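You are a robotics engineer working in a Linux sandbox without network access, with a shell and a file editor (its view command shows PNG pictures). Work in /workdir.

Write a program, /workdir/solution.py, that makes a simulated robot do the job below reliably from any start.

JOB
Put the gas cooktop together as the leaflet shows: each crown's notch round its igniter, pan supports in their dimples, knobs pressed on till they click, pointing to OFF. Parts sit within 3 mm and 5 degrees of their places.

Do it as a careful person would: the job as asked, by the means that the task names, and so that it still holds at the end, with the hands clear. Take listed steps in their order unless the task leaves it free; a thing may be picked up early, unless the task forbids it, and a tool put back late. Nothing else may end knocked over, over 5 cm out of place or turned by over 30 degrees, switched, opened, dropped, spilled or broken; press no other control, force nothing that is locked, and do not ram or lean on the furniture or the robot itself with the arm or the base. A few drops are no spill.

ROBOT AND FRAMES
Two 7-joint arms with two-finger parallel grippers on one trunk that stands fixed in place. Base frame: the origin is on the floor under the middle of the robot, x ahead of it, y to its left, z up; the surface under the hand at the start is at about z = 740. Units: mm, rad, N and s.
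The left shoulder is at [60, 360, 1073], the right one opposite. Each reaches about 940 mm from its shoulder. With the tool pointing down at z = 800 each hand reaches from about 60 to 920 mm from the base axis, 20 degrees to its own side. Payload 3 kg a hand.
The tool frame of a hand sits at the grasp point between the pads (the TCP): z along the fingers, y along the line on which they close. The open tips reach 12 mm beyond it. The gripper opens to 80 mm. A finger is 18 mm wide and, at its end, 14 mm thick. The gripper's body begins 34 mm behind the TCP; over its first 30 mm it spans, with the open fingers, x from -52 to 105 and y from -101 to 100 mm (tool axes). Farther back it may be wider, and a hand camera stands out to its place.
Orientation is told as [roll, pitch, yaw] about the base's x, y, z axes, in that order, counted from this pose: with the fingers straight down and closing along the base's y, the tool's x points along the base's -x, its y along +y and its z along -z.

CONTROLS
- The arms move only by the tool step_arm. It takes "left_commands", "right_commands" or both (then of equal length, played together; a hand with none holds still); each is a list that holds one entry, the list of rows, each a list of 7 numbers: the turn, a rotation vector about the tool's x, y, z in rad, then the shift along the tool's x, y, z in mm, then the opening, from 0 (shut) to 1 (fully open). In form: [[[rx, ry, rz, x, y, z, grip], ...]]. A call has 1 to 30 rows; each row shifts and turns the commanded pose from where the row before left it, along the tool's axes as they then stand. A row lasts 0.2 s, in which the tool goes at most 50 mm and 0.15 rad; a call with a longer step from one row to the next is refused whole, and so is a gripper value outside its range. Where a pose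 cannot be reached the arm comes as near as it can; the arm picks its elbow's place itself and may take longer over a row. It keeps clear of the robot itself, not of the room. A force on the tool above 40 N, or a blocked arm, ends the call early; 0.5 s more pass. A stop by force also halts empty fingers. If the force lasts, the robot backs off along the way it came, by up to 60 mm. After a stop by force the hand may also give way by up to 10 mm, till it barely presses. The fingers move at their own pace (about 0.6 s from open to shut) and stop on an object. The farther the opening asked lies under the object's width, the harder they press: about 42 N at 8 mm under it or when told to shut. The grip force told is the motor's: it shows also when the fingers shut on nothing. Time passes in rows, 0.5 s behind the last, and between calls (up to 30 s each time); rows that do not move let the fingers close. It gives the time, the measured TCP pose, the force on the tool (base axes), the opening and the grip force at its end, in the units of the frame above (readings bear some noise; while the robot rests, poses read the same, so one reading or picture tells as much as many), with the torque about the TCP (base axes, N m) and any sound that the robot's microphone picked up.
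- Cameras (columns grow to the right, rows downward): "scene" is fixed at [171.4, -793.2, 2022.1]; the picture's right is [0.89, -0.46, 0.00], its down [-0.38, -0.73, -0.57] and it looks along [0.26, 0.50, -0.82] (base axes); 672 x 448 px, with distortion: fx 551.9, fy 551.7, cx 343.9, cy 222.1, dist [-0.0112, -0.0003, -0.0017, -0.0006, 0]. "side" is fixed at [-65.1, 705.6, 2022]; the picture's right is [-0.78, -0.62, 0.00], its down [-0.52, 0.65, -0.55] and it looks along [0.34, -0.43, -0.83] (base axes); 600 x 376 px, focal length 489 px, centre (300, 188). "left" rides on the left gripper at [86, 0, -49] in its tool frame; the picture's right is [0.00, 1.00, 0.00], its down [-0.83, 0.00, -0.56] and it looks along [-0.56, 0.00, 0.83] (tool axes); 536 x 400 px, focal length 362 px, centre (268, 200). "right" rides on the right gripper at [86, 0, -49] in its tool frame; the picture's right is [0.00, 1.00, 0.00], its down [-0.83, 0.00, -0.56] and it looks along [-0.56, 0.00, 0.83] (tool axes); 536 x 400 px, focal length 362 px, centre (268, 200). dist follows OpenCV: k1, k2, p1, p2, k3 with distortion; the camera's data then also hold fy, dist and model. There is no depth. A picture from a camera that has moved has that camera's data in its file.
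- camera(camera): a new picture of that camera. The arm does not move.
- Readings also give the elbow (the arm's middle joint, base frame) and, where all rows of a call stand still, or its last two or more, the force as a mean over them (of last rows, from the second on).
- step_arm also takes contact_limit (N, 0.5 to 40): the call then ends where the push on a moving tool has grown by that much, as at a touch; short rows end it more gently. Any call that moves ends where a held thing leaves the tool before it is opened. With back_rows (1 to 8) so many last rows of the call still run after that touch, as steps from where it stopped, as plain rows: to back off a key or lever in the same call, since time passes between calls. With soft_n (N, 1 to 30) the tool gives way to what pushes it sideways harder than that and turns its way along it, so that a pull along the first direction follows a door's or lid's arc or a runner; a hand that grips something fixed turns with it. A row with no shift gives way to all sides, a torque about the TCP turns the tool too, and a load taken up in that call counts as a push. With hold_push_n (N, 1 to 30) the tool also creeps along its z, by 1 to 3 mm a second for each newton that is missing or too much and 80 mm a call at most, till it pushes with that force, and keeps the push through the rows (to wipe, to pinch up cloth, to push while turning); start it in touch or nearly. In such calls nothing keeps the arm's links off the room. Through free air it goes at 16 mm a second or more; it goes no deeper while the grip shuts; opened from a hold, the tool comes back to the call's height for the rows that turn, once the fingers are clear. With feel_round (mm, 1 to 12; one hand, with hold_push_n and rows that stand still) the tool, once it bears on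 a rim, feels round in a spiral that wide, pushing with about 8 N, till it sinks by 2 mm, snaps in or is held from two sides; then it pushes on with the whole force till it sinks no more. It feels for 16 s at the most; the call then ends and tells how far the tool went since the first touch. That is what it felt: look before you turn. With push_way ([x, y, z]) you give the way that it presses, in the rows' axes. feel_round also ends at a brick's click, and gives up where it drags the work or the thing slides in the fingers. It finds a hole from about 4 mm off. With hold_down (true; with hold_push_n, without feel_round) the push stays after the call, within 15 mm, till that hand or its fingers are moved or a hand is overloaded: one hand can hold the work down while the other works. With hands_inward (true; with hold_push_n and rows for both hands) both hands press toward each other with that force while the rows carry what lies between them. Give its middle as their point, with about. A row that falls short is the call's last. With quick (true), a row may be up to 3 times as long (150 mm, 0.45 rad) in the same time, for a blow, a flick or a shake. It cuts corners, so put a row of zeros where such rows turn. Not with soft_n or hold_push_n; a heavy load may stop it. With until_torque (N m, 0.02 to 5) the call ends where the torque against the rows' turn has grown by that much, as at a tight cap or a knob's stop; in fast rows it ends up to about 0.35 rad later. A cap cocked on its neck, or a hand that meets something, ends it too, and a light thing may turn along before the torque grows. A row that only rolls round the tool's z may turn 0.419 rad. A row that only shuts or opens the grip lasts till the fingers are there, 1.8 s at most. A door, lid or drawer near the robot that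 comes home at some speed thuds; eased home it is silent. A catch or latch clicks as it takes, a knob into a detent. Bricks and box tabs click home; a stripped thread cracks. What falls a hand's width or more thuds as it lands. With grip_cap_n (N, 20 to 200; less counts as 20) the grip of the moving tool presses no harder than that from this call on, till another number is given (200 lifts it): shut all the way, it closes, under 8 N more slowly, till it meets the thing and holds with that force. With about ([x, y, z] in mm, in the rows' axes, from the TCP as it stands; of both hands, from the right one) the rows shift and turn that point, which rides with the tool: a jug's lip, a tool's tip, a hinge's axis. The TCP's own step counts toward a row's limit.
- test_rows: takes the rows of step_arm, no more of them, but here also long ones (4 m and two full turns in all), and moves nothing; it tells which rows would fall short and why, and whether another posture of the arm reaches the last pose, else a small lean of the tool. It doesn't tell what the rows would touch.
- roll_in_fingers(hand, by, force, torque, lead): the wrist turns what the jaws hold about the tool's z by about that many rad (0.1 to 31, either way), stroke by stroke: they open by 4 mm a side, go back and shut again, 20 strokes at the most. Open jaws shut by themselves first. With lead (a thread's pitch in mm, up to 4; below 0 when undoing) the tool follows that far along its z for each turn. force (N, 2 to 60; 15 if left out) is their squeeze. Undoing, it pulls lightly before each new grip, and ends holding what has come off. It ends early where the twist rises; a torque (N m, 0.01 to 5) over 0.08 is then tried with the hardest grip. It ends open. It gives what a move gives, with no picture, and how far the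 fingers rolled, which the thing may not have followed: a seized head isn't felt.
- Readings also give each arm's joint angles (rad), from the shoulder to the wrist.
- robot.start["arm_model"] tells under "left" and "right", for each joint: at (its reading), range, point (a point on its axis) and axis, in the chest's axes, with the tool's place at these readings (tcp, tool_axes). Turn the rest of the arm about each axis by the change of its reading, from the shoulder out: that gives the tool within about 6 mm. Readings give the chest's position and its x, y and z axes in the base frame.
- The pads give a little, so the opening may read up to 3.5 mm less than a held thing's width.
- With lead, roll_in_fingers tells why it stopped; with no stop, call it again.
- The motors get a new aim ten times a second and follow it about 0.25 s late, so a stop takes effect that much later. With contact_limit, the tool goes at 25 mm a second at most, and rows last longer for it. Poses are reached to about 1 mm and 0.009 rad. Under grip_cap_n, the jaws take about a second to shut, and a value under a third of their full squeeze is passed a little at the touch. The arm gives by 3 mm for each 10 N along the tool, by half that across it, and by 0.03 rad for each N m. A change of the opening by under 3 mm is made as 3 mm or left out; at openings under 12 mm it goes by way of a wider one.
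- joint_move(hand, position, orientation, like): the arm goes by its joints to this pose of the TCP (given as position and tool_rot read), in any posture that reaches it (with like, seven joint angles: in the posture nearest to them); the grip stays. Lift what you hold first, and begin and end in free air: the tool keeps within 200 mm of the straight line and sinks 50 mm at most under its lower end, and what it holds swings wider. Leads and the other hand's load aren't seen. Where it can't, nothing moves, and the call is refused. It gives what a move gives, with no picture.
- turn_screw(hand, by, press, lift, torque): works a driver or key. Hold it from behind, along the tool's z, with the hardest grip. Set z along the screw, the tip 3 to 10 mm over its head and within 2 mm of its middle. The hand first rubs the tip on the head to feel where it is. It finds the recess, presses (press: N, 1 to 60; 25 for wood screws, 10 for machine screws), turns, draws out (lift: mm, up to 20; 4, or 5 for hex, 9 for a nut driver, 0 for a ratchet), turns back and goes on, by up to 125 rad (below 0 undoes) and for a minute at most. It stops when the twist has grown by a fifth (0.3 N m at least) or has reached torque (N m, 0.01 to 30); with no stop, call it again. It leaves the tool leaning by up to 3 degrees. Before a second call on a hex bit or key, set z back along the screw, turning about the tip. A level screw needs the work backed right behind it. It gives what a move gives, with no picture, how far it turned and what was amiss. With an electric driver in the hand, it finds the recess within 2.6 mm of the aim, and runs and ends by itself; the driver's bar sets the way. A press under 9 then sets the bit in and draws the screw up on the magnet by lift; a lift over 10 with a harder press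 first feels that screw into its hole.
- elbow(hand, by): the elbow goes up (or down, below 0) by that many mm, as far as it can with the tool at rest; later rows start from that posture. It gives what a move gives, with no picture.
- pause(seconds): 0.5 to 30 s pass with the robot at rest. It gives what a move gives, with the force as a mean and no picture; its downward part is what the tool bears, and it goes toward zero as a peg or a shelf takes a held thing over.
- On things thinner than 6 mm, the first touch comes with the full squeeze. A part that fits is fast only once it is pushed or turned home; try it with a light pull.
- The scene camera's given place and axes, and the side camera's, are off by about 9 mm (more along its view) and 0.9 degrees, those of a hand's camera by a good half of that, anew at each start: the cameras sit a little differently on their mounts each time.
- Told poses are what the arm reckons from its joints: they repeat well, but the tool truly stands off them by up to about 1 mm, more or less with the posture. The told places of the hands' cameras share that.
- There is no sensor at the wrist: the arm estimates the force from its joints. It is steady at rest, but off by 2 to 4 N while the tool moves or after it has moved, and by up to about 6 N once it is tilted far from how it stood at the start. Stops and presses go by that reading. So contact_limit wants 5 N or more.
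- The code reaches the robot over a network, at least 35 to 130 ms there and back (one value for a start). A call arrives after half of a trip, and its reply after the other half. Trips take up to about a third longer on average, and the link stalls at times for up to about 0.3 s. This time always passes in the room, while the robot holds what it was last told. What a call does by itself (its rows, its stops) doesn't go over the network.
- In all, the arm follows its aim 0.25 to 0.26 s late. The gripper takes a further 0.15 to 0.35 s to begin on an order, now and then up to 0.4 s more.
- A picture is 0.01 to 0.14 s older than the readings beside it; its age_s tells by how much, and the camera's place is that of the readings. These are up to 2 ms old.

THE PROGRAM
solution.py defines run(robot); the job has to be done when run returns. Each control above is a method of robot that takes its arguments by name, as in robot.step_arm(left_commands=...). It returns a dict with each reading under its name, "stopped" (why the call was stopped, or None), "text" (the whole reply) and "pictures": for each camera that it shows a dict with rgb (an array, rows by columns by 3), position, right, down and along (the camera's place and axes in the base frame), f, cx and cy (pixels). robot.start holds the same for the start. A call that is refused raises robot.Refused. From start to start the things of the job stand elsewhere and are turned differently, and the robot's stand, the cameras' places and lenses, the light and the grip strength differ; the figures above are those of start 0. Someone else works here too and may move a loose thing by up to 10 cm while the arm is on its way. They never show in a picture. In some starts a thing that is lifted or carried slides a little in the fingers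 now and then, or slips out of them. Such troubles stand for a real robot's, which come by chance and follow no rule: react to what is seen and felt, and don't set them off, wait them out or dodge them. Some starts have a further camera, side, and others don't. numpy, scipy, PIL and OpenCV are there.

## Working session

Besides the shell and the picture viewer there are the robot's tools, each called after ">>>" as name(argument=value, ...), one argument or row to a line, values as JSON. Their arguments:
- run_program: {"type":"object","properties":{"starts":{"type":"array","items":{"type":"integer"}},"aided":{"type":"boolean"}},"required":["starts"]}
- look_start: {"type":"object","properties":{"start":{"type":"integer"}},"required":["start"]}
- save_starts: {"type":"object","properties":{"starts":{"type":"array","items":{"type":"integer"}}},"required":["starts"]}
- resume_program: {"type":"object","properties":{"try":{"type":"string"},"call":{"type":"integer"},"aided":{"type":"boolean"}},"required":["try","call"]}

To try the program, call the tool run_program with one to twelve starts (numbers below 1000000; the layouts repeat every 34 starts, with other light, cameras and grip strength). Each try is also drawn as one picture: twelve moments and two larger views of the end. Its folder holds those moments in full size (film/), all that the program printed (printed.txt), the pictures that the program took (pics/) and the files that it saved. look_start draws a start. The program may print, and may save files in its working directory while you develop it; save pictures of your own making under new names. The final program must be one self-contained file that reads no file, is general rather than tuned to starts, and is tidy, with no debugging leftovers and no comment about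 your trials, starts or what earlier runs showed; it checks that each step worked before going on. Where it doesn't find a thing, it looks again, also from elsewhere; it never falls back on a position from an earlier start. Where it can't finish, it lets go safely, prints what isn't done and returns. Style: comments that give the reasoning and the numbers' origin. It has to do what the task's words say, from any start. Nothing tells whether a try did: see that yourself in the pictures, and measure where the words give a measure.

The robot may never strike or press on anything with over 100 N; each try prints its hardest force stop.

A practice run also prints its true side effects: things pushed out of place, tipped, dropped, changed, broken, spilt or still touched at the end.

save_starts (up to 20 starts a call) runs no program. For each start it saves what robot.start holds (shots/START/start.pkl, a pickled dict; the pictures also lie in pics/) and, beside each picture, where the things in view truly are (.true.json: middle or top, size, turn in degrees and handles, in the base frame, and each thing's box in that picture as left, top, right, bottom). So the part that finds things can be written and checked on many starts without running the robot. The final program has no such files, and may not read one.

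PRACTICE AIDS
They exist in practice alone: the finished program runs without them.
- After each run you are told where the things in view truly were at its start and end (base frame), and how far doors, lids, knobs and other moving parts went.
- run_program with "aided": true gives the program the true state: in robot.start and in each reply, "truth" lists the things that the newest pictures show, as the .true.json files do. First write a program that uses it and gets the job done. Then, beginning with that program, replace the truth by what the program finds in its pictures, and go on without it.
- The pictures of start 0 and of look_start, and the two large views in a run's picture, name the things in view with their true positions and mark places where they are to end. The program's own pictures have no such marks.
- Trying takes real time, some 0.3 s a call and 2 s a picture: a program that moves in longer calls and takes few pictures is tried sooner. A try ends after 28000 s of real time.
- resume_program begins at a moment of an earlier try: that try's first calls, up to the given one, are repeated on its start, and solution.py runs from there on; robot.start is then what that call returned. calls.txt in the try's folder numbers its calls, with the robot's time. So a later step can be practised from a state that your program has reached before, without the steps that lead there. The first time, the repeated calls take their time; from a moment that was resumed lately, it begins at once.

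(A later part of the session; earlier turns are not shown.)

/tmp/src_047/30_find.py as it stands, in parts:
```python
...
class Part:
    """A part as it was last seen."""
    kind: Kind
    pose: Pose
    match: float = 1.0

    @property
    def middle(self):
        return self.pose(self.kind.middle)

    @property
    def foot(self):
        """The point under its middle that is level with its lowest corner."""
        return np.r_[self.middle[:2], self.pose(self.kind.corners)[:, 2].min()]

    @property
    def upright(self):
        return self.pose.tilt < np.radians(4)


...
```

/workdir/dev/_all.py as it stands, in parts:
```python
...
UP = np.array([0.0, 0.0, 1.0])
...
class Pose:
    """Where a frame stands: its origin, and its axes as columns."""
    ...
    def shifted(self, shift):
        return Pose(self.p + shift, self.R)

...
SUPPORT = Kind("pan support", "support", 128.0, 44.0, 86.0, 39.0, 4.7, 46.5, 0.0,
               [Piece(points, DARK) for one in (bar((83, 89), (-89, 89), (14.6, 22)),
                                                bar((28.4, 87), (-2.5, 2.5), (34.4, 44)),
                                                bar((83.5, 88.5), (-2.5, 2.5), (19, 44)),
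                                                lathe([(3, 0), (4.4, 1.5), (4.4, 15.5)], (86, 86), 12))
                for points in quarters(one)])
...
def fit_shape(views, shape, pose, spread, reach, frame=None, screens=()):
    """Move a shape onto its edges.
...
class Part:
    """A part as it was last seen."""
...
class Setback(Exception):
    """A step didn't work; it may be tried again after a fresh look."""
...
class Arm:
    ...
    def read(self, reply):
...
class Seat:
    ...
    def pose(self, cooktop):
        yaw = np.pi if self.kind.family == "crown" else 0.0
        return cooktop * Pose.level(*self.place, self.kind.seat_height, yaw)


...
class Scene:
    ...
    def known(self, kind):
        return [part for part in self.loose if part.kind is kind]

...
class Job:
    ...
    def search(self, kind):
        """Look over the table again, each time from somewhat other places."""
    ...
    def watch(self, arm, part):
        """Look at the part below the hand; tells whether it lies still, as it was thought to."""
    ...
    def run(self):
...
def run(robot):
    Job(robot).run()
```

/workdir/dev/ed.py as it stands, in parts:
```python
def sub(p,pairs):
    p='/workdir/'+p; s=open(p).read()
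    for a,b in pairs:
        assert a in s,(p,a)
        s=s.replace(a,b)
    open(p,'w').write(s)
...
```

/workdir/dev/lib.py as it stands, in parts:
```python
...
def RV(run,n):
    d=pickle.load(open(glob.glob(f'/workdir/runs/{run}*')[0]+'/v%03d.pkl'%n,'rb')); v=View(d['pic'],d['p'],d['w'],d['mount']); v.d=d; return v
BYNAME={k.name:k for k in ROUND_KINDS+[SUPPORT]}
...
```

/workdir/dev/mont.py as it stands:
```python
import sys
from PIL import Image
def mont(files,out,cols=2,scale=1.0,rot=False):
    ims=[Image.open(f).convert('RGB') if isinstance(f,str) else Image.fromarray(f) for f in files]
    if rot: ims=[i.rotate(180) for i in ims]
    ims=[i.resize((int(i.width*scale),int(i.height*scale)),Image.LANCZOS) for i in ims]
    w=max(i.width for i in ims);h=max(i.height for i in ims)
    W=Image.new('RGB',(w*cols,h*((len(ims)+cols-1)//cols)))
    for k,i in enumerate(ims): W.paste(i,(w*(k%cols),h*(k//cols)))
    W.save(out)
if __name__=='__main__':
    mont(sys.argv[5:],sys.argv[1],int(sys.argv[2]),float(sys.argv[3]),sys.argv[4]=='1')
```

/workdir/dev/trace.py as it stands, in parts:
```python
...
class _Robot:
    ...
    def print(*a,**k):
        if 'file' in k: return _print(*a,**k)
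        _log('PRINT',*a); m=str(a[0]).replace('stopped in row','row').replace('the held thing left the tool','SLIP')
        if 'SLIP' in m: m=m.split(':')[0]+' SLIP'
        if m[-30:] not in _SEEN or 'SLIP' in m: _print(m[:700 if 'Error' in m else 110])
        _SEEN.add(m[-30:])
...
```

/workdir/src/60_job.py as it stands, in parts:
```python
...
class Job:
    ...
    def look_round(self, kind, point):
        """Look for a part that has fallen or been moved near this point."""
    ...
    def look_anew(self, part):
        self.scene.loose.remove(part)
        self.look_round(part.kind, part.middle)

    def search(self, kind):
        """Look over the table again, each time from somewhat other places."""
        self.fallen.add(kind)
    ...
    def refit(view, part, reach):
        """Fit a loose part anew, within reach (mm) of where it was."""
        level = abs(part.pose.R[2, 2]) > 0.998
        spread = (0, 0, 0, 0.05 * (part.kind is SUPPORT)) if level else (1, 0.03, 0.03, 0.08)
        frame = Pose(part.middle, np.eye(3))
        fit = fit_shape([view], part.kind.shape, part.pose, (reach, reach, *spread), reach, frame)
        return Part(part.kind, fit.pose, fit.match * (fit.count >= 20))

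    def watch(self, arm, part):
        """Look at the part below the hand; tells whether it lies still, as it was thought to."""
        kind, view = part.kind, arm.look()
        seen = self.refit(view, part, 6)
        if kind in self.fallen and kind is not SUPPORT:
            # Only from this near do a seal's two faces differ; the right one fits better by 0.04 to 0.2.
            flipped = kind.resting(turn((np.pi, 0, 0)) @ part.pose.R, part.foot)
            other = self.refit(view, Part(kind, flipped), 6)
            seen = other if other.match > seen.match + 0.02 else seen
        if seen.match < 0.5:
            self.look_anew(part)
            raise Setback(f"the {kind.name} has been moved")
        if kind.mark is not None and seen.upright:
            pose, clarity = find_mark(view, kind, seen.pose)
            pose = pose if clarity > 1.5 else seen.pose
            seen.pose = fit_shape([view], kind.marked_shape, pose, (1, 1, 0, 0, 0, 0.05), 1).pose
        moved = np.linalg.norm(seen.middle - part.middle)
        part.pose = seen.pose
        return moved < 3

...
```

View /workdir/v/m.png

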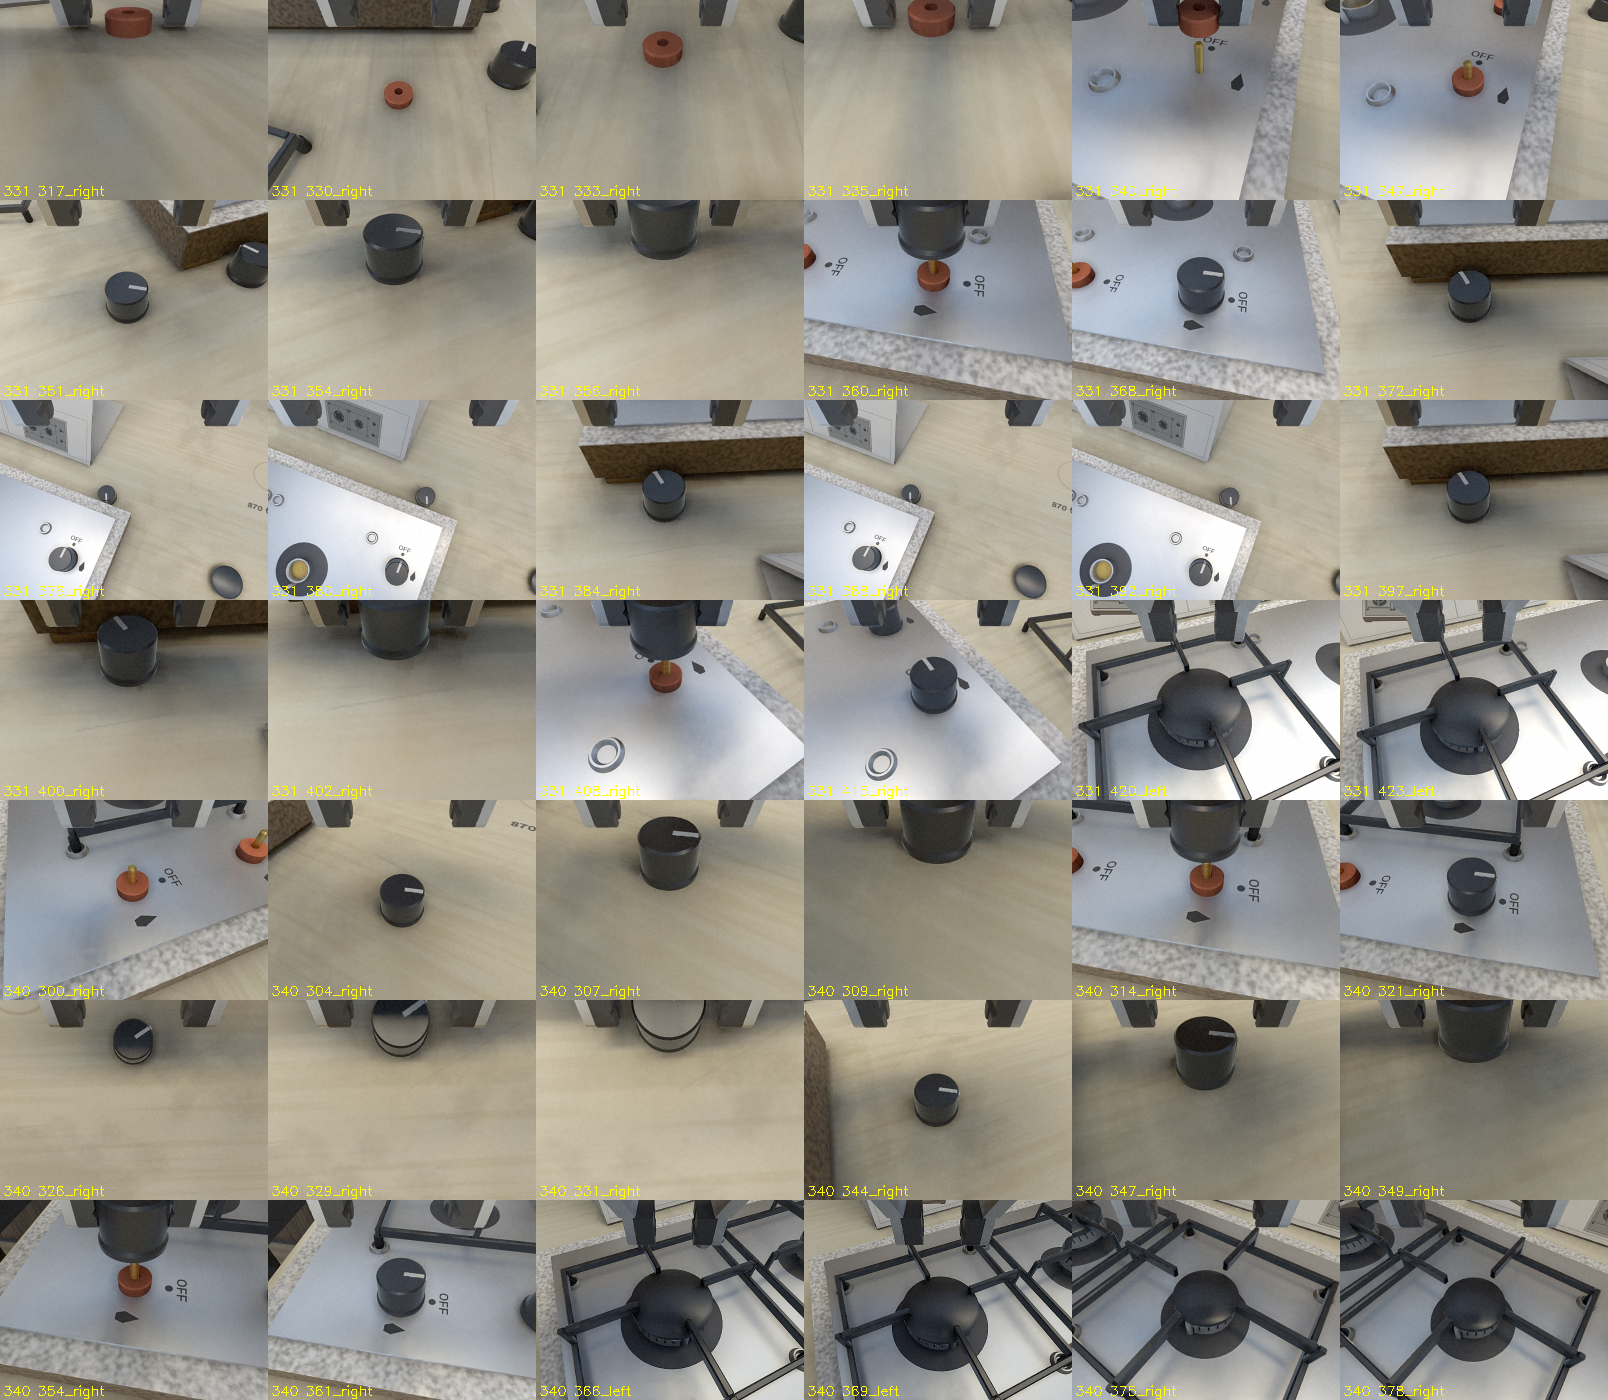

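```bash
cd /workdir && cat > dev/t_watch.py <<'E'
import sys; sys.path.insert(0,'/workdir/dev')
from lib import *
from multiprocessing import Pool
def one(run):
    out=[]; t=open(run+'/trace.txt').read().split('\n')
    for i,l in enumerate(t):
        m=re.search(r'LOOK v(\d+) watch',l)
        if not m: continue
        v=RV(run.split('/')[-1],int(m[1])); parts=[Part(BYNAME[n],Pose(p,R)) for n,p,R in v.d['loose']]
        m2=re.search(r'm([\d.]+) n\d+ d (\[.*?\]) .*-> (\[.*?\])',t[i+1]); old=np.array(eval(m2[3]))-eval(m2[2])
        part=min(parts,key=lambda p:np.linalg.norm(p.pose.p-old))
        if abs(part.pose.R[2,2])<.998: continue
        fr=Pose(part.middle,np.eye(3)); y=0.05*(part.kind is SUPPORT)
        a=fit_shape([v],part.kind.shape,part.pose,(6,6,0,0,0,y),6,fr); b=fit_shape([v],part.kind.shape,part.pose,(6,6,2,0,0,y),6,fr)
        moved=any('has been moved' in x for x in t[i:i+25]) and float(m2[1])<.5
        out.append((run[-12:],int(m[1]),part.kind.family,v.d['side'],a.match,b.match,b.pose.p[2]-part.pose.p[2],moved))
    return out
if __name__=='__main__':
    runs=[r for n in('032','033','037','039','047') for r in sorted(glob.glob(f'/workdir/runs/{n}_*'))]
    with Pool(2) as P: R=sum(P.map(one,runs),[])
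    pickle.dump(R,open('/tmp/watch.pkl','wb'))
    for fam in('crown','cap','support','seal','knob'):
        a=np.array([r[4:7] for r in R if r[2]==fam and not r[7]])
        print(fam,len(a),*[np.percentile(a[:,k],[0,2,10,50,98,100]).round(2) for k in range(3)])
    print('rejected:',*['%s v%d %s %s %.2f %.2f dz%.1f'%r[:7] for r in R if r[7]],sep='\n')
    print('low:',*['%s v%d %s %s %.2f %.2f dz%.1f'%r[:7] for r in R if not r[7] and r[4]<.62],sep='\n')
E
timeout 560 python dev/t_watch.py
```

```text
crown 144 [0.65 0.71 0.78 0.84 0.9  0.91] [0.66 0.71 0.76 0.84 0.91 0.92] [-1.03 -0.85 -0.62 -0.31  0.32  0.45]
cap 134 [0.61 0.63 0.7  0.86 0.94 1.  ] [0.57 0.66 0.75 0.87 0.95 1.  ] [-2.2  -1.41 -0.94 -0.5   0.29  2.61]
support 158 [0.6  0.67 0.76 0.88 0.98 1.  ] [0.69 0.73 0.82 0.94 0.99 1.  ] [-0.91 -0.78 -0.64 -0.37  0.07  0.24]
seal 158 [0.71 0.85 0.98 1.   1.   1.  ] [0.82 0.88 0.99 1.   1.   1.  ] [-3.09 -1.92 -1.56 -0.62  0.51  1.48]
knob 162 [0.53 0.59 0.69 0.86 0.97 0.99] [0.57 0.63 0.78 0.89 0.97 0.99] [-3.72 -1.98 -1.49 -0.66  0.46  1.29]
rejected:
032_start204 v20 crown left 0.06 0.05 dz-0.9
032_start208 v35 cap left 0.04 0.05 dz-0.4
032_start211 v31 cap left 0.01 0.02 dz-1.6
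032_start213 v32 cap right 0.06 0.06 dz0.1
032_start215 v43 support left 0.04 0.04 dz3.5
033_start217 v42 support right 0.09 0.16 dz8.8
037_start232 v49 support right 0.02 0.03 dz2.4
037_start233 v38 cap right 0.01 0.02 dz-0.5
037_start237 v69 seal right 0.00 0.00 dz0.0
037_start251 v33 cap right 0.02 0.02 dz0.5
037_start260 v27 crown right 0.13 0.17 dz5.6
039_start238 v38 cap right 0.03 0.03 dz0.7
039_start240 v63 seal left 0.00 0.00 dz0.0
039_start242 v20 crown left 0.10 0.08 dz1.6
039_start285 v32 cap left 0.03 0.03 dz0.4
047_start321 v57 seal right 0.00 0.00 dz0.0
047_start342 v79 knob left 0.02 0.02 dz-0.2
047_start357 v61 seal right 0.02 0.02 dz-0.3
047_start361 v20 crown left 0.04 0.05 dz-2.1
low:
033_start225 v59 knob right 0.61 0.62 dz-0.7
037_start229 v75 knob right 0.59 0.63 dz-0.6
037_start231 v33 cap right 0.61 0.76 dz-1.4
039_start285 v76 knob left 0.58 0.68 dz-1.5
039_start289 v71 knob right 0.54 0.84 dz-1.1
047_start344 v50 support right 0.60 0.75 dz-0.3
047_start356 v67 knob right 0.55 0.64 dz-1.2
047_start361 v76 knob right 0.60 0.60 dz-0.2
047_start365 v72 knob right 0.53 0.57 dz1.0
```

```bash
cd /workdir && cat dev/ed.py && python - <<'E'
import sys; sys.path.insert(0,'dev')
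from ed import *
sub('src/30_find.py',[('''    match: float = 1.0

    @property
    def middle''','''    match: float = 1.0
    found_again: bool = False   # it was missed, and a new look has shown it in the same place

    @property
    def middle''')])
sub('src/60_job.py',[('''        self.scene.loose.remove(part)
        self.look_round(part.kind, part.middle)
''','''        self.scene.loose.remove(part)
        self.look_round(part.kind, part.middle)
        for other in self.scene.known(part.kind):
            other.found_again |= np.linalg.norm(other.middle - part.middle) < 5
'''),
('''        level = abs(part.pose.R[2, 2]) > 0.998
        spread = (0, 0, 0, 0.05 * (part.kind is SUPPORT)) if level else (1, 0.03, 0.03, 0.08)
''','''        level, wide = abs(part.pose.R[2, 2]) > 0.998, part.kind is SUPPORT
        # From a hand that is stretched far out, the table may seem 3 mm lower; a wide part shows that.
        spread = (2 * wide, 0, 0, 0.05 * wide) if level else (1, 0.03, 0.03, 0.08)
'''),
('''        if seen.match < 0.5:
            self.look_anew(part)
            raise Setback(f"the {kind.name} has been moved")
''','''        # Where a part has gone, the match is under 0.2.  Against the slab's dark side, a black one
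        # that is there may match by under 0.5; if it shows even less, another stance has to be tried.
        if seen.match < (0.3 if part.found_again else 0.5):
            if part.found_again:
                arm.refused.append(arm.at)
            self.look_anew(part)
            raise Setback(f"the {kind.name} doesn't show where it was")
''')])
E
cat > /tmp/t_dz.py <<'E'
import sys; sys.path.insert(0,'/workdir/dev')
from lib import *
from multiprocessing import Pool
def one(run):
    out=[]; t=open(run+'/trace.txt').read().split('\n')
    for i,l in enumerate(t):
        m=re.search(r'LOOK v(\d+) watch',l)
        if not m: continue
        v=RV(run.split('/')[-1],int(m[1])); parts=[Part(BYNAME[n],Pose(p,R)) for n,p,R in v.d['loose']]
        m2=re.search(r'm([\d.]+) n\d+ d (\[.*?\]) .*-> (\[.*?\])',t[i+1]); old=np.array(eval(m2[3]))-eval(m2[2])
        part=min(parts,key=lambda p:np.linalg.norm(p.pose.p-old))
        if float(m2[1])<.5: continue
        out.append((part.kind.name,[Job.refit(v,Part(part.kind,part.pose.shifted(dz*UP)),6).match for dz in (0,2.6,-2.6)]))
    return out
if __name__=='__main__':
    with Pool(2) as P: R=sum(P.map(one,sorted(glob.glob('/workdir/runs/047_*')+glob.glob('/workdir/runs/039_*'))),[])
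    for k in BYNAME:
        a=np.array([r[1] for r in R if r[0]==k]); print(k,len(a),*[np.percentile(a[:,j],[0,10,50]).round(2) for j in range(3)])
E
python /tmp/t_dz.py; cut -c1-100 runs/048_start337/calls.txt | sed -n '200,256p' | tr '\n' ';'
```

```text
def sub(p,pairs):
    p='/workdir/'+p; s=open(p).read()
    for a,b in pairs:
        assert a in s,(p,a)
        s=s.replace(a,b)
    open(p,'w').write(s)
def cut(p,start,end,new):
    p='/workdir/'+p; s=open(p).read(); i=s.index(start); j=s.index(end,i) if end else len(s)
    open(p,'w').write(s[:i]+new+s[j:])
large crown 27 [0.69 0.79 0.84] [0.22 0.28 0.36] [0.33 0.4  0.56]
small crown 34 [0.74 0.77 0.86] [0.32 0.36 0.43] [0.41 0.48 0.6 ]
large cap 26 [0.67 0.69 0.85] [0.31 0.32 0.47] [0.41 0.46 0.52]
small cap 27 [0.62 0.74 0.86] [0.28 0.32 0.47] [0.53 0.54 0.58]
spindle seal 59 [0.92 0.99 1.  ] [0.35 0.57 0.91] [0.88 0.96 1.  ]
knob 67 [0.53 0.69 0.86] [0.25 0.38 0.44] [0.49 0.57 0.68]
pan support 61 [0.69 0.81 0.9 ] [0.69 0.81 0.9 ] [0.69 0.81 0.9 ]
200 271.3 s step_arm;201 271.5 s test_rows;202 275.9 s step_arm;203 276.0 s camera;204 277.3 s step_arm;205 277.4 s camera;206 278.7 s step_arm;207 280.8 s step_arm;208 282.8 s step_arm;209 284.2 s step_arm;210 286.0 s step_arm;211 286.1 s camera;212 286.5 s test_rows;213 289.5 s step_arm;214 289.6 s test_rows;215 292.5 s step_arm;216 294.1 s step_arm;217 294.1 s camera;218 295.6 s step_arm;219 298.6 s step_arm;220 298.6 s camera;221 300.1 s step_arm;222 300.3 s test_rows;223 301.5 s step_arm;224 302.5 s step_arm;225 302.6 s camera;226 302.9 s test_rows;227 305.4 s step_arm;228 307.1 s step_arm;229 307.4 s camera;230 307.5 s test_rows;231 309.1 s step_arm;232 310.1 s step_arm;233 310.2 s camera;234 311.2 s test_rows;235 313.6 s step_arm;236 313.8 s test_rows;237 313.9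 s test_rows;238 314.1 s test_rows;239 314.3 s test_rows;240 314.7 s test_rows;241 314.9 s test_rows;242 315.4 s test_rows;243 315.8 s test_rows;244 316.2 s test_rows;245 316.4 s test_rows;246 316.6 s test_rows;247 316.8 s test_rows;248 317.1 s test_rows;249 317.4 s test_rows;250 317.8 s test_rows;251 318.2 s test_rows;252 318.6 s test_rows;253 325.1 s step_arm;254 326.1 s step_arm;255 326.1 s camera;256 326.4 s test_rows;
```

```bash
cd /workdir && python - <<'E'
import sys; sys.path.insert(0,'dev')
from ed import *
sub('src/60_job.py',[("(0.3 if part.found_again else 0.5)","(0.25 if part.found_again else 0.5)")])
E
diff -r /tmp/src_047 src; python dev/build.py dev/trace.py
```

```text
diff -r /tmp/src_047/30_find.py src/30_find.py
57a58
>     found_again: bool = False   # it was missed, and a new look has shown it in the same place
diff -r /tmp/src_047/60_job.py src/60_job.py
147a148,149
>         for other in self.scene.known(part.kind):
>             other.found_again |= np.linalg.norm(other.middle - part.middle) < 5
167,168c169,171
<         level = abs(part.pose.R[2, 2]) > 0.998
<         spread = (0, 0, 0, 0.05 * (part.kind is SUPPORT)) if level else (1, 0.03, 0.03, 0.08)
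---
>         level, wide = abs(part.pose.R[2, 2]) > 0.998, part.kind is SUPPORT
>         # From a hand that is stretched far out, the table may seem 3 mm lower; a wide part shows that.
>         spread = (2 * wide, 0, 0, 0.05 * wide) if level else (1, 0.03, 0.03, 0.08)
182c185,189
<         if seen.match < 0.5:
---
>         # Where a part has gone, the match is under 0.2.  Against the slab's dark side, a black one
>         # that is there may match by under 0.5; if it shows even less, another stance has to be tried.
>         if seen.match < (0.25 if part.found_again else 0.5):
>             if part.found_again:
>                 arm.refused.append(arm.at)
184c191
<             raise Setback(f"the {kind.name} has been moved")
---
>             raise Setback(f"the {kind.name} doesn't show where it was")
2113 lines
```

>>> run_program(
  starts=[337,334,374,375,376,377,378,379,380,381,382,383],
)

```text
start 337: the program ran to its end; ended at 476 s after 328 calls; force stops 1, the hardest at 40 N; side effects: none; picture: runs/049_start337/film.png
truly, at the start (base frame, mm): large burner crown middle [562.0, 381.0, 751.0], turned -63.0 degrees; large burner cap middle [539.0, 580.0, 746.0], turned -21.0 degrees; pan support middle [376.0, 483.0, 762.0], turned -96.0 degrees; spindle seal middle [732.0, -224.0, 744.0], turned -44.0 degrees; small burner crown middle [626.0, -251.0, 751.0], turned -156.0 degrees; small burner cap middle [528.0, -433.0, 746.0], turned 80.0 degrees; pan support middle [361.0, -361.0, 762.0], turned -100.0 degrees; spindle seal middle [759.0, -377.0, 744.0], turned -76.0 degrees; cooktop knob middle [734.0, -457.0, 753.0], turned 129.0 degrees; cooktop knob middle [513.0, -317.0, 753.0], turned -47.0 degrees; leaflet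 middle [783.0, 105.0, 873.0], turned -78.0 degrees
truly, at the end (base frame, mm): large burner crown middle [455.0, 211.0, 804.0], turned -90.0 degrees; large burner cap middle [455.0, 210.0, 816.0], turned -61.0 degrees; pan support middle [456.0, 210.0, 812.0], turned 180.0 degrees; spindle seal middle [400.0, -128.0, 794.0], turned -3.0 degrees; small burner crown middle [455.0, 15.0, 804.0], turned -90.0 degrees; small burner cap middle [455.0, 15.0, 816.0], turned 141.0 degrees; pan support middle [455.0, 15.0, 812.0], turned -90.0 degrees; spindle seal middle [510.0, -128.0, 794.0], turned 24.0 degrees; cooktop knob middle [510.0, -128.0, 805.0], turned -91.0 degrees; cooktop knob middle [400.0, -128.0, 805.0], turned -91.0 degrees
small cap: the small cap doesn't go in
The cooktop is put together.
time 476 real 436 cpu 28 calls 328 pics 83

start 334: the program ran to its end; ended at 536 s after 355 calls; force stops 0; side effects: none; picture: runs/049_start334/film.png
truly, at the start (base frame, mm): large burner crown middle [557.0, 397.0, 751.0], turned 163.0 degrees; large burner cap middle [669.0, 551.0, 746.0], turned 159.0 degrees; pan support middle [388.0, 513.0, 762.0], turned -7.0 degrees; spindle seal middle [617.0, -242.0, 744.0], turned 74.0 degrees; small burner crown middle [522.0, -227.0, 751.0], turned -93.0 degrees; small burner cap middle [746.0, -273.0, 746.0], turned -134.0 degrees; pan support middle [421.0, -411.0, 762.0], turned -94.0 degrees; spindle seal middle [635.0, -315.0, 744.0], turned 138.0 degrees; cooktop knob middle [873.0, -303.0, 753.0], turned -32.0 degrees; cooktop knob middle [590.0, -437.0, 753.0], turned 89.0 degrees; leaflet middle [725.0, 103.0, 873.0], turned -90.0 degrees
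truly, at the end (base frame, mm): large burner crown middle [455.0, 210.0, 804.0], turned -90.0 degrees; large burner cap middle [454.0, 210.0, 816.0], turned 119.0 degrees; pan support middle [455.0, 210.0, 812.0], turned 0.0 degrees; spindle seal middle [400.0, -128.0, 794.0], turned 52.0 degrees; small burner crown middle [456.0, 15.0, 804.0], turned -90.0 degrees; small burner cap middle [456.0, 16.0, 816.0], turned -94.0 degrees; pan support middle [455.0, 15.0, 812.0], turned -90.0 degrees; spindle seal middle [510.0, -128.0, 794.0], turned -143.0 degrees; cooktop knob middle [400.0, -128.0, 805.0], turned -90.0 degrees; cooktop knob middle [510.0, -128.0, 805.0], turned -90.0 degrees
small crown SLIP
The cooktop is put together.
time 536 real 476 cpu 44 calls 355 pics 90

start 374: the program ran to its end; ended at 498 s after 333 calls; force stops 0; side effects: none; picture: runs/049_start374/film.png
truly, at the start (base frame, mm): large burner crown middle [682.0, 377.0, 751.0], turned -13.0 degrees; large burner cap middle [721.0, 531.0, 746.0], turned -128.0 degrees; pan support middle [441.0, 423.0, 762.0], turned 33.0 degrees; spindle seal middle [779.0, -446.0, 744.0], turned -48.0 degrees; small burner crown middle [629.0, -277.0, 751.0], turned -55.0 degrees; small burner cap middle [772.0, -344.0, 746.0], turned 82.0 degrees; pan support middle [393.0, -358.0, 762.0], turned 177.0 degrees; spindle seal middle [472.0, -496.0, 744.0], turned -109.0 degrees; cooktop knob middle [938.0, -387.0, 753.0], turned 33.0 degrees; cooktop knob middle [611.0, -393.0, 753.0], turned -161.0 degrees
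truly, at the end (base frame, mm): large burner crown middle [505.0, 160.0, 804.0], turned -90.0 degrees; large burner cap middle [505.0, 159.0, 816.0], turned -168.0 degrees; pan support middle [505.0, 160.0, 812.0], turned 90.0 degrees; spindle seal middle [451.0, -178.0, 794.0], turned 33.0 degrees; small burner crown middle [505.0, -35.0, 804.0], turned -90.0 degrees; small burner cap middle [506.0, -35.0, 816.0], turned 102.0 degrees; pan support middle [506.0, -34.0, 812.0], turned 90.0 degrees; spindle seal middle [560.0, -178.0, 794.0], turned -10.0 degrees; cooktop knob middle [450.0, -178.0, 805.0], turned -90.0 degrees; cooktop knob middle [560.0, -178.0, 805.0], turned -90.0 degrees
pan support over the small burner SLIP
near knob SLIP
The cooktop is put together.
time 498 real 446 cpu 47 calls 333 pics 84

start 375: the program ran to its end; ended at 473 s after 320 calls; force stops 0; side effects: none; picture: runs/049_start375/film.png
truly, at the start (base frame, mm): large burner crown middle [647.0, 366.0, 751.0], turned 107.0 degrees; large burner cap middle [712.0, 493.0, 746.0], turned 80.0 degrees; pan support middle [490.0, 450.0, 762.0], turned -88.0 degrees; spindle seal middle [667.0, -518.0, 744.0], turned 164.0 degrees; small burner crown middle [707.0, -287.0, 751.0], turned -140.0 degrees; small burner cap middle [792.0, -351.0, 746.0], turned 173.0 degrees; pan support middle [442.0, -349.0, 762.0], turned 178.0 degrees; spindle seal middle [573.0, -300.0, 744.0], turned 50.0 degrees; cooktop knob middle [865.0, -341.0, 753.0], turned -7.0 degrees; cooktop knob middle [673.0, -375.0, 753.0], turned 4.0 degrees
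truly, at the end (base frame, mm): large burner crown middle [555.0, 160.0, 804.0], turned -90.0 degrees; large burner cap middle [555.0, 160.0, 816.0], turned 40.0 degrees; pan support middle [555.0, 160.0, 812.0], turned -90.0 degrees; spindle seal middle [610.0, -178.0, 794.0], turned -95.0 degrees; small burner crown middle [555.0, -35.0, 804.0], turned -90.0 degrees; small burner cap middle [555.0, -35.0, 816.0], turned -167.0 degrees; pan support middle [556.0, -34.0, 812.0], turned 180.0 degrees; spindle seal middle [500.0, -177.0, 794.0], turned 31.0 degrees; cooktop knob middle [500.0, -178.0, 805.0], turned -91.0 degrees; cooktop knob middle [610.0, -178.0, 805.0], turned -91.0 degrees
The cooktop is put together.
time 473 real 425 cpu 30 calls 320 pics 80

start 376: the program ran to its end; ended at 580 s after 355 calls; force stops 0; side effects: none; picture: runs/049_start376/film.png
truly, at the start (base frame, mm): large burner crown middle [496.0, 793.0, 751.0], turned 113.0 degrees; large burner cap middle [511.0, 641.0, 746.0], turned 73.0 degrees; pan support middle [313.0, 809.0, 762.0], turned -171.0 degrees; spindle seal middle [834.0, 124.0, 744.0], turned 76.0 degrees; small burner crown middle [607.0, 46.0, 751.0], turned 96.0 degrees; small burner cap middle [468.0, -17.0, 746.0], turned -121.0 degrees; pan support middle [309.0, -57.0, 762.0], turned -171.0 degrees; spindle seal middle [471.0, -236.0, 744.0], turned -160.0 degrees; cooktop knob middle [699.0, -189.0, 753.0], turned -86.0 degrees; cooktop knob middle [761.0, 48.0, 753.0], turned 79.0 degrees; leaflet middle [693.0, 321.0, 873.0], turned -93.0 degrees
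truly, at the end (base frame, mm): large burner crown middle [405.0, 460.0, 804.0], turned -90.0 degrees; large burner cap middle [403.0, 460.0, 816.0], turned 173.0 degrees; pan support middle [405.0, 460.0, 812.0], turned 90.0 degrees; small burner crown middle [405.0, 265.0, 804.0], turned -89.0 degrees; small burner cap middle [405.0, 265.0, 816.0], turned -33.0 degrees; pan support middle [405.0, 265.0, 812.0], turned 180.0 degrees; spindle seal middle [460.0, 122.0, 794.0], turned -100.0 degrees; cooktop knob middle [460.0, 122.0, 805.0], turned -90.0 degrees; cooktop knob middle [350.0, 122.0, 805.0], turned -90.0 degrees; bearing ring middle [580.0, -635.0, 744.0], turned -90.0 degrees; bearing ring middle [560.0, -725.0, 744.0], turned -90.0 degrees; chrome base ring middle [550.0, -815.0, 745.0], turned -90.0 degrees
The cooktop is put together.
time 580 real 519 cpu 53 calls 355 pics 86

start 377: the program ran to its end; ended at 660 s after 438 calls; force stops 0; side effects: none; picture: runs/049_start377/film.png
truly, at the start (base frame, mm): large burner crown middle [680.0, 287.0, 751.0], turned -90.0 degrees; large burner cap middle [818.0, 358.0, 746.0], turned 156.0 degrees; pan support middle [505.0, 385.0, 762.0], turned -149.0 degrees; spindle seal middle [845.0, -456.0, 744.0], turned 129.0 degrees; small burner crown middle [768.0, -471.0, 751.0], turned -84.0 degrees; small burner cap middle [665.0, -383.0, 746.0], turned -39.0 degrees; pan support middle [489.0, -582.0, 762.0], turned 22.0 degrees; spindle seal middle [749.0, -608.0, 744.0], turned -82.0 degrees; cooktop knob middle [812.0, -550.0, 753.0], turned -11.0 degrees; cooktop knob middle [384.0, -392.0, 753.0], turned 16.0 degrees; leaflet middle [877.0, -72.0, 873.0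], turned -78.0 degrees
truly, at the end (base frame, mm): large burner crown middle [555.0, 61.0, 804.0], turned -90.0 degrees; large burner cap middle [555.0, 60.0, 816.0], turned 88.0 degrees; pan support middle [556.0, 61.0, 812.0], turned -90.0 degrees; spindle seal middle [610.0, -277.0, 794.0], turned 53.0 degrees; small burner crown middle [556.0, -134.0, 804.0], turned -90.0 degrees; small burner cap middle [555.0, -135.0, 816.0], turned -99.0 degrees; pan support middle [556.0, -135.0, 812.0], turned 90.0 degrees; spindle seal middle [500.0, -277.0, 794.0], turned 146.0 degrees; cooktop knob middle [610.0, -278.0, 805.0], turned -91.0 degrees; cooktop knob middle [500.0, -278.0, 805.0], turned -91.0 degrees
large cap SLIP
large cap: the large cap doesn't show where it was
far seal SLIP
far seal SLIP
The cooktop is put together.
time 660 real 578 cpu 51 calls 438 pics 102

start 378: the program ran to its end; ended at 445 s after 311 calls; force stops 0; side effects: none; picture: runs/049_start378/film.png
truly, at the start (base frame, mm): large burner crown middle [527.0, 338.0, 751.0], turned 171.0 degrees; large burner cap middle [576.0, 489.0, 746.0], turned 166.0 degrees; pan support middle [320.0, 410.0, 762.0], turned -101.0 degrees; spindle seal middle [608.0, -275.0, 744.0], turned -95.0 degrees; small burner crown middle [860.0, -353.0, 751.0], turned -155.0 degrees; small burner cap middle [248.0, -282.0, 746.0], turned -46.0 degrees; pan support middle [340.0, -476.0, 762.0], turned 55.0 degrees; spindle seal middle [459.0, -310.0, 744.0], turned 180.0 degrees; cooktop knob middle [719.0, -204.0, 753.0], turned -16.0 degrees; cooktop knob middle [660.0, -341.0, 753.0], turned -14.0 degrees; leaflet middle [745.0, 67.0, 873.0], turned -97.0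 degrees; burner carton middle [905.0, 470.0, 790.0], turned -81.0 degrees
truly, at the end (base frame, mm): large burner crown middle [405.0, 160.0, 804.0], turned -90.0 degrees; large burner cap middle [405.0, 160.0, 816.0], turned 126.0 degrees; pan support middle [405.0, -35.0, 812.0], turned 180.0 degrees; spindle seal middle [460.0, -178.0, 794.0], turned -14.0 degrees; small burner crown middle [406.0, -35.0, 804.0], turned -90.0 degrees; small burner cap middle [405.0, -35.0, 816.0], turned 174.0 degrees; pan support middle [405.0, 160.0, 812.0], turned 90.0 degrees; spindle seal middle [350.0, -178.0, 794.0], turned 180.0 degrees; cooktop knob middle [350.0, -178.0, 805.0], turned -90.0 degrees; cooktop knob middle [460.0, -178.0, 805.0], turned -91.0 degrees
The cooktop is put together.
time 444 real 422 cpu 33 calls 311 pics 77

start 379: the program ran to its end; ended at 551 s after 364 calls; force stops 0; side effects: none; picture: runs/049_start379/film.png
truly, at the start (base frame, mm): large burner crown middle [732.0, 391.0, 751.0], turned -45.0 degrees; large burner cap middle [628.0, 489.0, 746.0], turned -94.0 degrees; pan support middle [429.0, 471.0, 762.0], turned 62.0 degrees; spindle seal middle [700.0, -46.0, 744.0], turned 139.0 degrees; small burner crown middle [748.0, -366.0, 751.0], turned -27.0 degrees; small burner cap middle [642.0, -287.0, 746.0], turned 124.0 degrees; pan support middle [440.0, -428.0, 762.0], turned 14.0 degrees; spindle seal middle [650.0, -412.0, 744.0], turned -170.0 degrees; cooktop knob middle [935.0, -345.0, 753.0], turned 57.0 degrees; cooktop knob middle [845.0, -224.0, 753.0], turned 57.0 degrees; leaflet middle [855.0, 43.0, 873.0], turned -96.0 degrees
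truly, at the end (base frame, mm): large burner crown middle [506.0, 161.0, 804.0], turned -90.0 degrees; large burner cap middle [505.0, 160.0, 816.0], turned -131.0 degrees; pan support middle [506.0, 160.0, 812.0], turned 0.0 degrees; small burner crown middle [505.0, -35.0, 804.0], turned -90.0 degrees; small burner cap middle [505.0, -34.0, 816.0], turned 64.0 degrees; pan support middle [505.0, -35.0, 812.0], turned 0.0 degrees; spindle seal middle [560.0, -178.0, 794.0], turned -71.0 degrees; cooktop knob middle [450.0, -178.0, 805.0], turned -90.0 degrees; cooktop knob middle [560.0, -178.0, 805.0], turned -91.0 degrees
near seal SLIP
The cooktop is put together.
time 551 real 511 cpu 56 calls 364 pics 87

start 380: the program ran to its end; ended at 585 s after 394 calls; force stops 0; side effects: none; picture: runs/049_start380/film.png
truly, at the start (base frame, mm): large burner crown middle [639.0, 460.0, 751.0], turned 117.0 degrees; large burner cap middle [770.0, 478.0, 746.0], turned 163.0 degrees; pan support middle [439.0, 510.0, 762.0], turned 146.0 degrees; spindle seal middle [893.0, -348.0, 744.0], turned -11.0 degrees; small burner crown middle [554.0, -447.0, 751.0], turned -5.0 degrees; small burner cap middle [733.0, -462.0, 746.0], turned 11.0 degrees; pan support middle [436.0, -250.0, 762.0], turned 175.0 degrees; spindle seal middle [650.0, -184.0, 744.0], turned -97.0 degrees; cooktop knob middle [886.0, -137.0, 753.0], turned -126.0 degrees; cooktop knob middle [634.0, -327.0, 753.0], turned -30.0 degrees; leaflet middle [855.0, 149.0, 873.0], turned -108.0 degrees
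truly, at the end (base frame, mm): large burner crown middle [505.0, 260.0, 804.0], turned -90.0 degrees; large burner cap middle [505.0, 261.0, 816.0], turned 143.0 degrees; pan support middle [505.0, 260.0, 812.0], turned 90.0 degrees; spindle seal middle [450.0, -78.0, 794.0], turned 49.0 degrees; small burner crown middle [505.0, 65.0, 804.0], turned -90.0 degrees; small burner cap middle [505.0, 65.0, 816.0], turned -30.0 degrees; pan support middle [505.0, 65.0, 812.0], turned 180.0 degrees; spindle seal middle [560.0, -78.0, 794.0], turned -98.0 degrees; cooktop knob middle [450.0, -78.0, 805.0], turned -89.0 degrees; cooktop knob middle [560.0, -78.0, 805.0], turned -90.0 degrees
small cap SLIP
far knob: the knob doesn't show where it was
The cooktop is put together.
time 585 real 522 cpu 59 calls 394 pics 94

start 381: the program ran to its end; ended at 530 s after 372 calls; force stops 1, the hardest at 40 N; side effects: none; picture: runs/049_start381/film.png
truly, at the start (base frame, mm): large burner crown middle [604.0, 331.0, 751.0], turned 71.0 degrees; large burner cap middle [736.0, 361.0, 746.0], turned 79.0 degrees; pan support middle [405.0, 486.0, 762.0], turned 12.0 degrees; spindle seal middle [892.0, -246.0, 744.0], turned 136.0 degrees; small burner crown middle [592.0, -286.0, 751.0], turned 11.0 degrees; small burner cap middle [564.0, -438.0, 746.0], turned -41.0 degrees; pan support middle [396.0, -352.0, 762.0], turned -88.0 degrees; spindle seal middle [797.0, -248.0, 744.0], turned 56.0 degrees; cooktop knob middle [742.0, -524.0, 753.0], turned -145.0 degrees; cooktop knob middle [818.0, -407.0, 753.0], turned -1.0 degrees; leaflet middle [838.0, 56.0, 873.0], turned -78.0 degrees
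truly, at the end (base frame, mm): large burner crown middle [506.0, 160.0, 804.0], turned -90.0 degrees; large burner cap middle [505.0, 160.0, 816.0], turned 119.0 degrees; pan support middle [505.0, 160.0, 812.0], turned -90.0 degrees; spindle seal middle [450.0, -178.0, 794.0], turned 157.0 degrees; small burner crown middle [505.0, -35.0, 804.0], turned -90.0 degrees; small burner cap middle [505.0, -34.0, 816.0], turned -1.0 degrees; pan support middle [504.0, -36.0, 812.0], turned -90.0 degrees; spindle seal middle [560.0, -177.0, 794.0], turned 116.0 degrees; cooktop knob middle [560.0, -178.0, 805.0], turned -91.0 degrees; cooktop knob middle [450.0, -178.0, 805.0], turned -91.0 degrees
near knob: the knob doesn't show where it was
The cooktop is put together.
time 530 real 477 cpu 38 calls 372 pics 92

start 382: the program ran to its end; ended at 463 s after 315 calls; force stops 0; side effects: none; picture: runs/049_start382/film.png
truly, at the start (base frame, mm): large burner crown middle [597.0, 364.0, 751.0], turned -147.0 degrees; large burner cap middle [718.0, 378.0, 746.0], turned 23.0 degrees; pan support middle [424.0, 462.0, 762.0], turned 99.0 degrees; spindle seal middle [885.0, -235.0, 744.0], turned -65.0 degrees; small burner crown middle [626.0, -356.0, 751.0], turned -144.0 degrees; small burner cap middle [487.0, -538.0, 746.0], turned 106.0 degrees; pan support middle [429.0, -367.0, 762.0], turned -170.0 degrees; spindle seal middle [720.0, -273.0, 744.0], turned 149.0 degrees; cooktop knob middle [753.0, -497.0, 753.0], turned 121.0 degrees; cooktop knob middle [812.0, -253.0, 753.0], turned -125.0 degrees; leaflet middle [829.0, 72.0, 873.0], turned -105.0 degrees
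truly, at the end (base frame, mm): large burner crown middle [505.0, 160.0, 804.0], turned -90.0 degrees; large burner cap middle [505.0, 160.0, 816.0], turned 3.0 degrees; pan support middle [505.0, 160.0, 812.0], turned 89.0 degrees; spindle seal middle [450.0, -178.0, 794.0], turned -65.0 degrees; small burner crown middle [505.0, -35.0, 804.0], turned -90.0 degrees; small burner cap middle [505.0, -35.0, 816.0], turned 165.0 degrees; pan support middle [505.0, -35.0, 812.0], turned -90.0 degrees; spindle seal middle [560.0, -178.0, 794.0], turned -130.0 degrees; cooktop knob middle [560.0, -178.0, 805.0], turned -90.0 degrees; cooktop knob middle [450.0, -178.0, 805.0], turned -90.0 degrees
The cooktop is put together.
time 463 real 415 cpu 37 calls 315 pics 78

start 383: the program ran to its end; ended at 452 s after 316 calls; force stops 0; side effects: none; picture: runs/049_start383/film.png
truly, at the start (base frame, mm): large burner crown middle [725.0, 305.0, 751.0], turned -108.0 degrees; large burner cap middle [708.0, 418.0, 746.0], turned 106.0 degrees; pan support middle [486.0, 425.0, 762.0], turned -152.0 degrees; spindle seal middle [818.0, -270.0, 744.0], turned -162.0 degrees; small burner crown middle [854.0, -366.0, 751.0], turned -90.0 degrees; small burner cap middle [875.0, -491.0, 746.0], turned 6.0 degrees; pan support middle [509.0, -424.0, 762.0], turned -96.0 degrees; spindle seal middle [618.0, -589.0, 744.0], turned 144.0 degrees; cooktop knob middle [732.0, -442.0, 753.0], turned 180.0 degrees; cooktop knob middle [684.0, -353.0, 753.0], turned 159.0 degrees; leaflet middle [874.0, 3.0, 873.0], turned -102.0 degrees
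truly, at the end (base frame, mm): large burner crown middle [555.0, 110.0, 804.0], turned -90.0 degrees; large burner cap middle [555.0, 110.0, 816.0], turned 67.0 degrees; pan support middle [554.0, 110.0, 812.0], turned -180.0 degrees; small burner crown middle [556.0, -85.0, 804.0], turned -90.0 degrees; small burner cap middle [555.0, -85.0, 816.0], turned 26.0 degrees; pan support middle [556.0, -85.0, 812.0], turned 180.0 degrees; cooktop knob middle [500.0, -228.0, 805.0], turned -90.0 degrees
The cooktop is put together.
time 452 real 415 cpu 34 calls 316 pics 79
```

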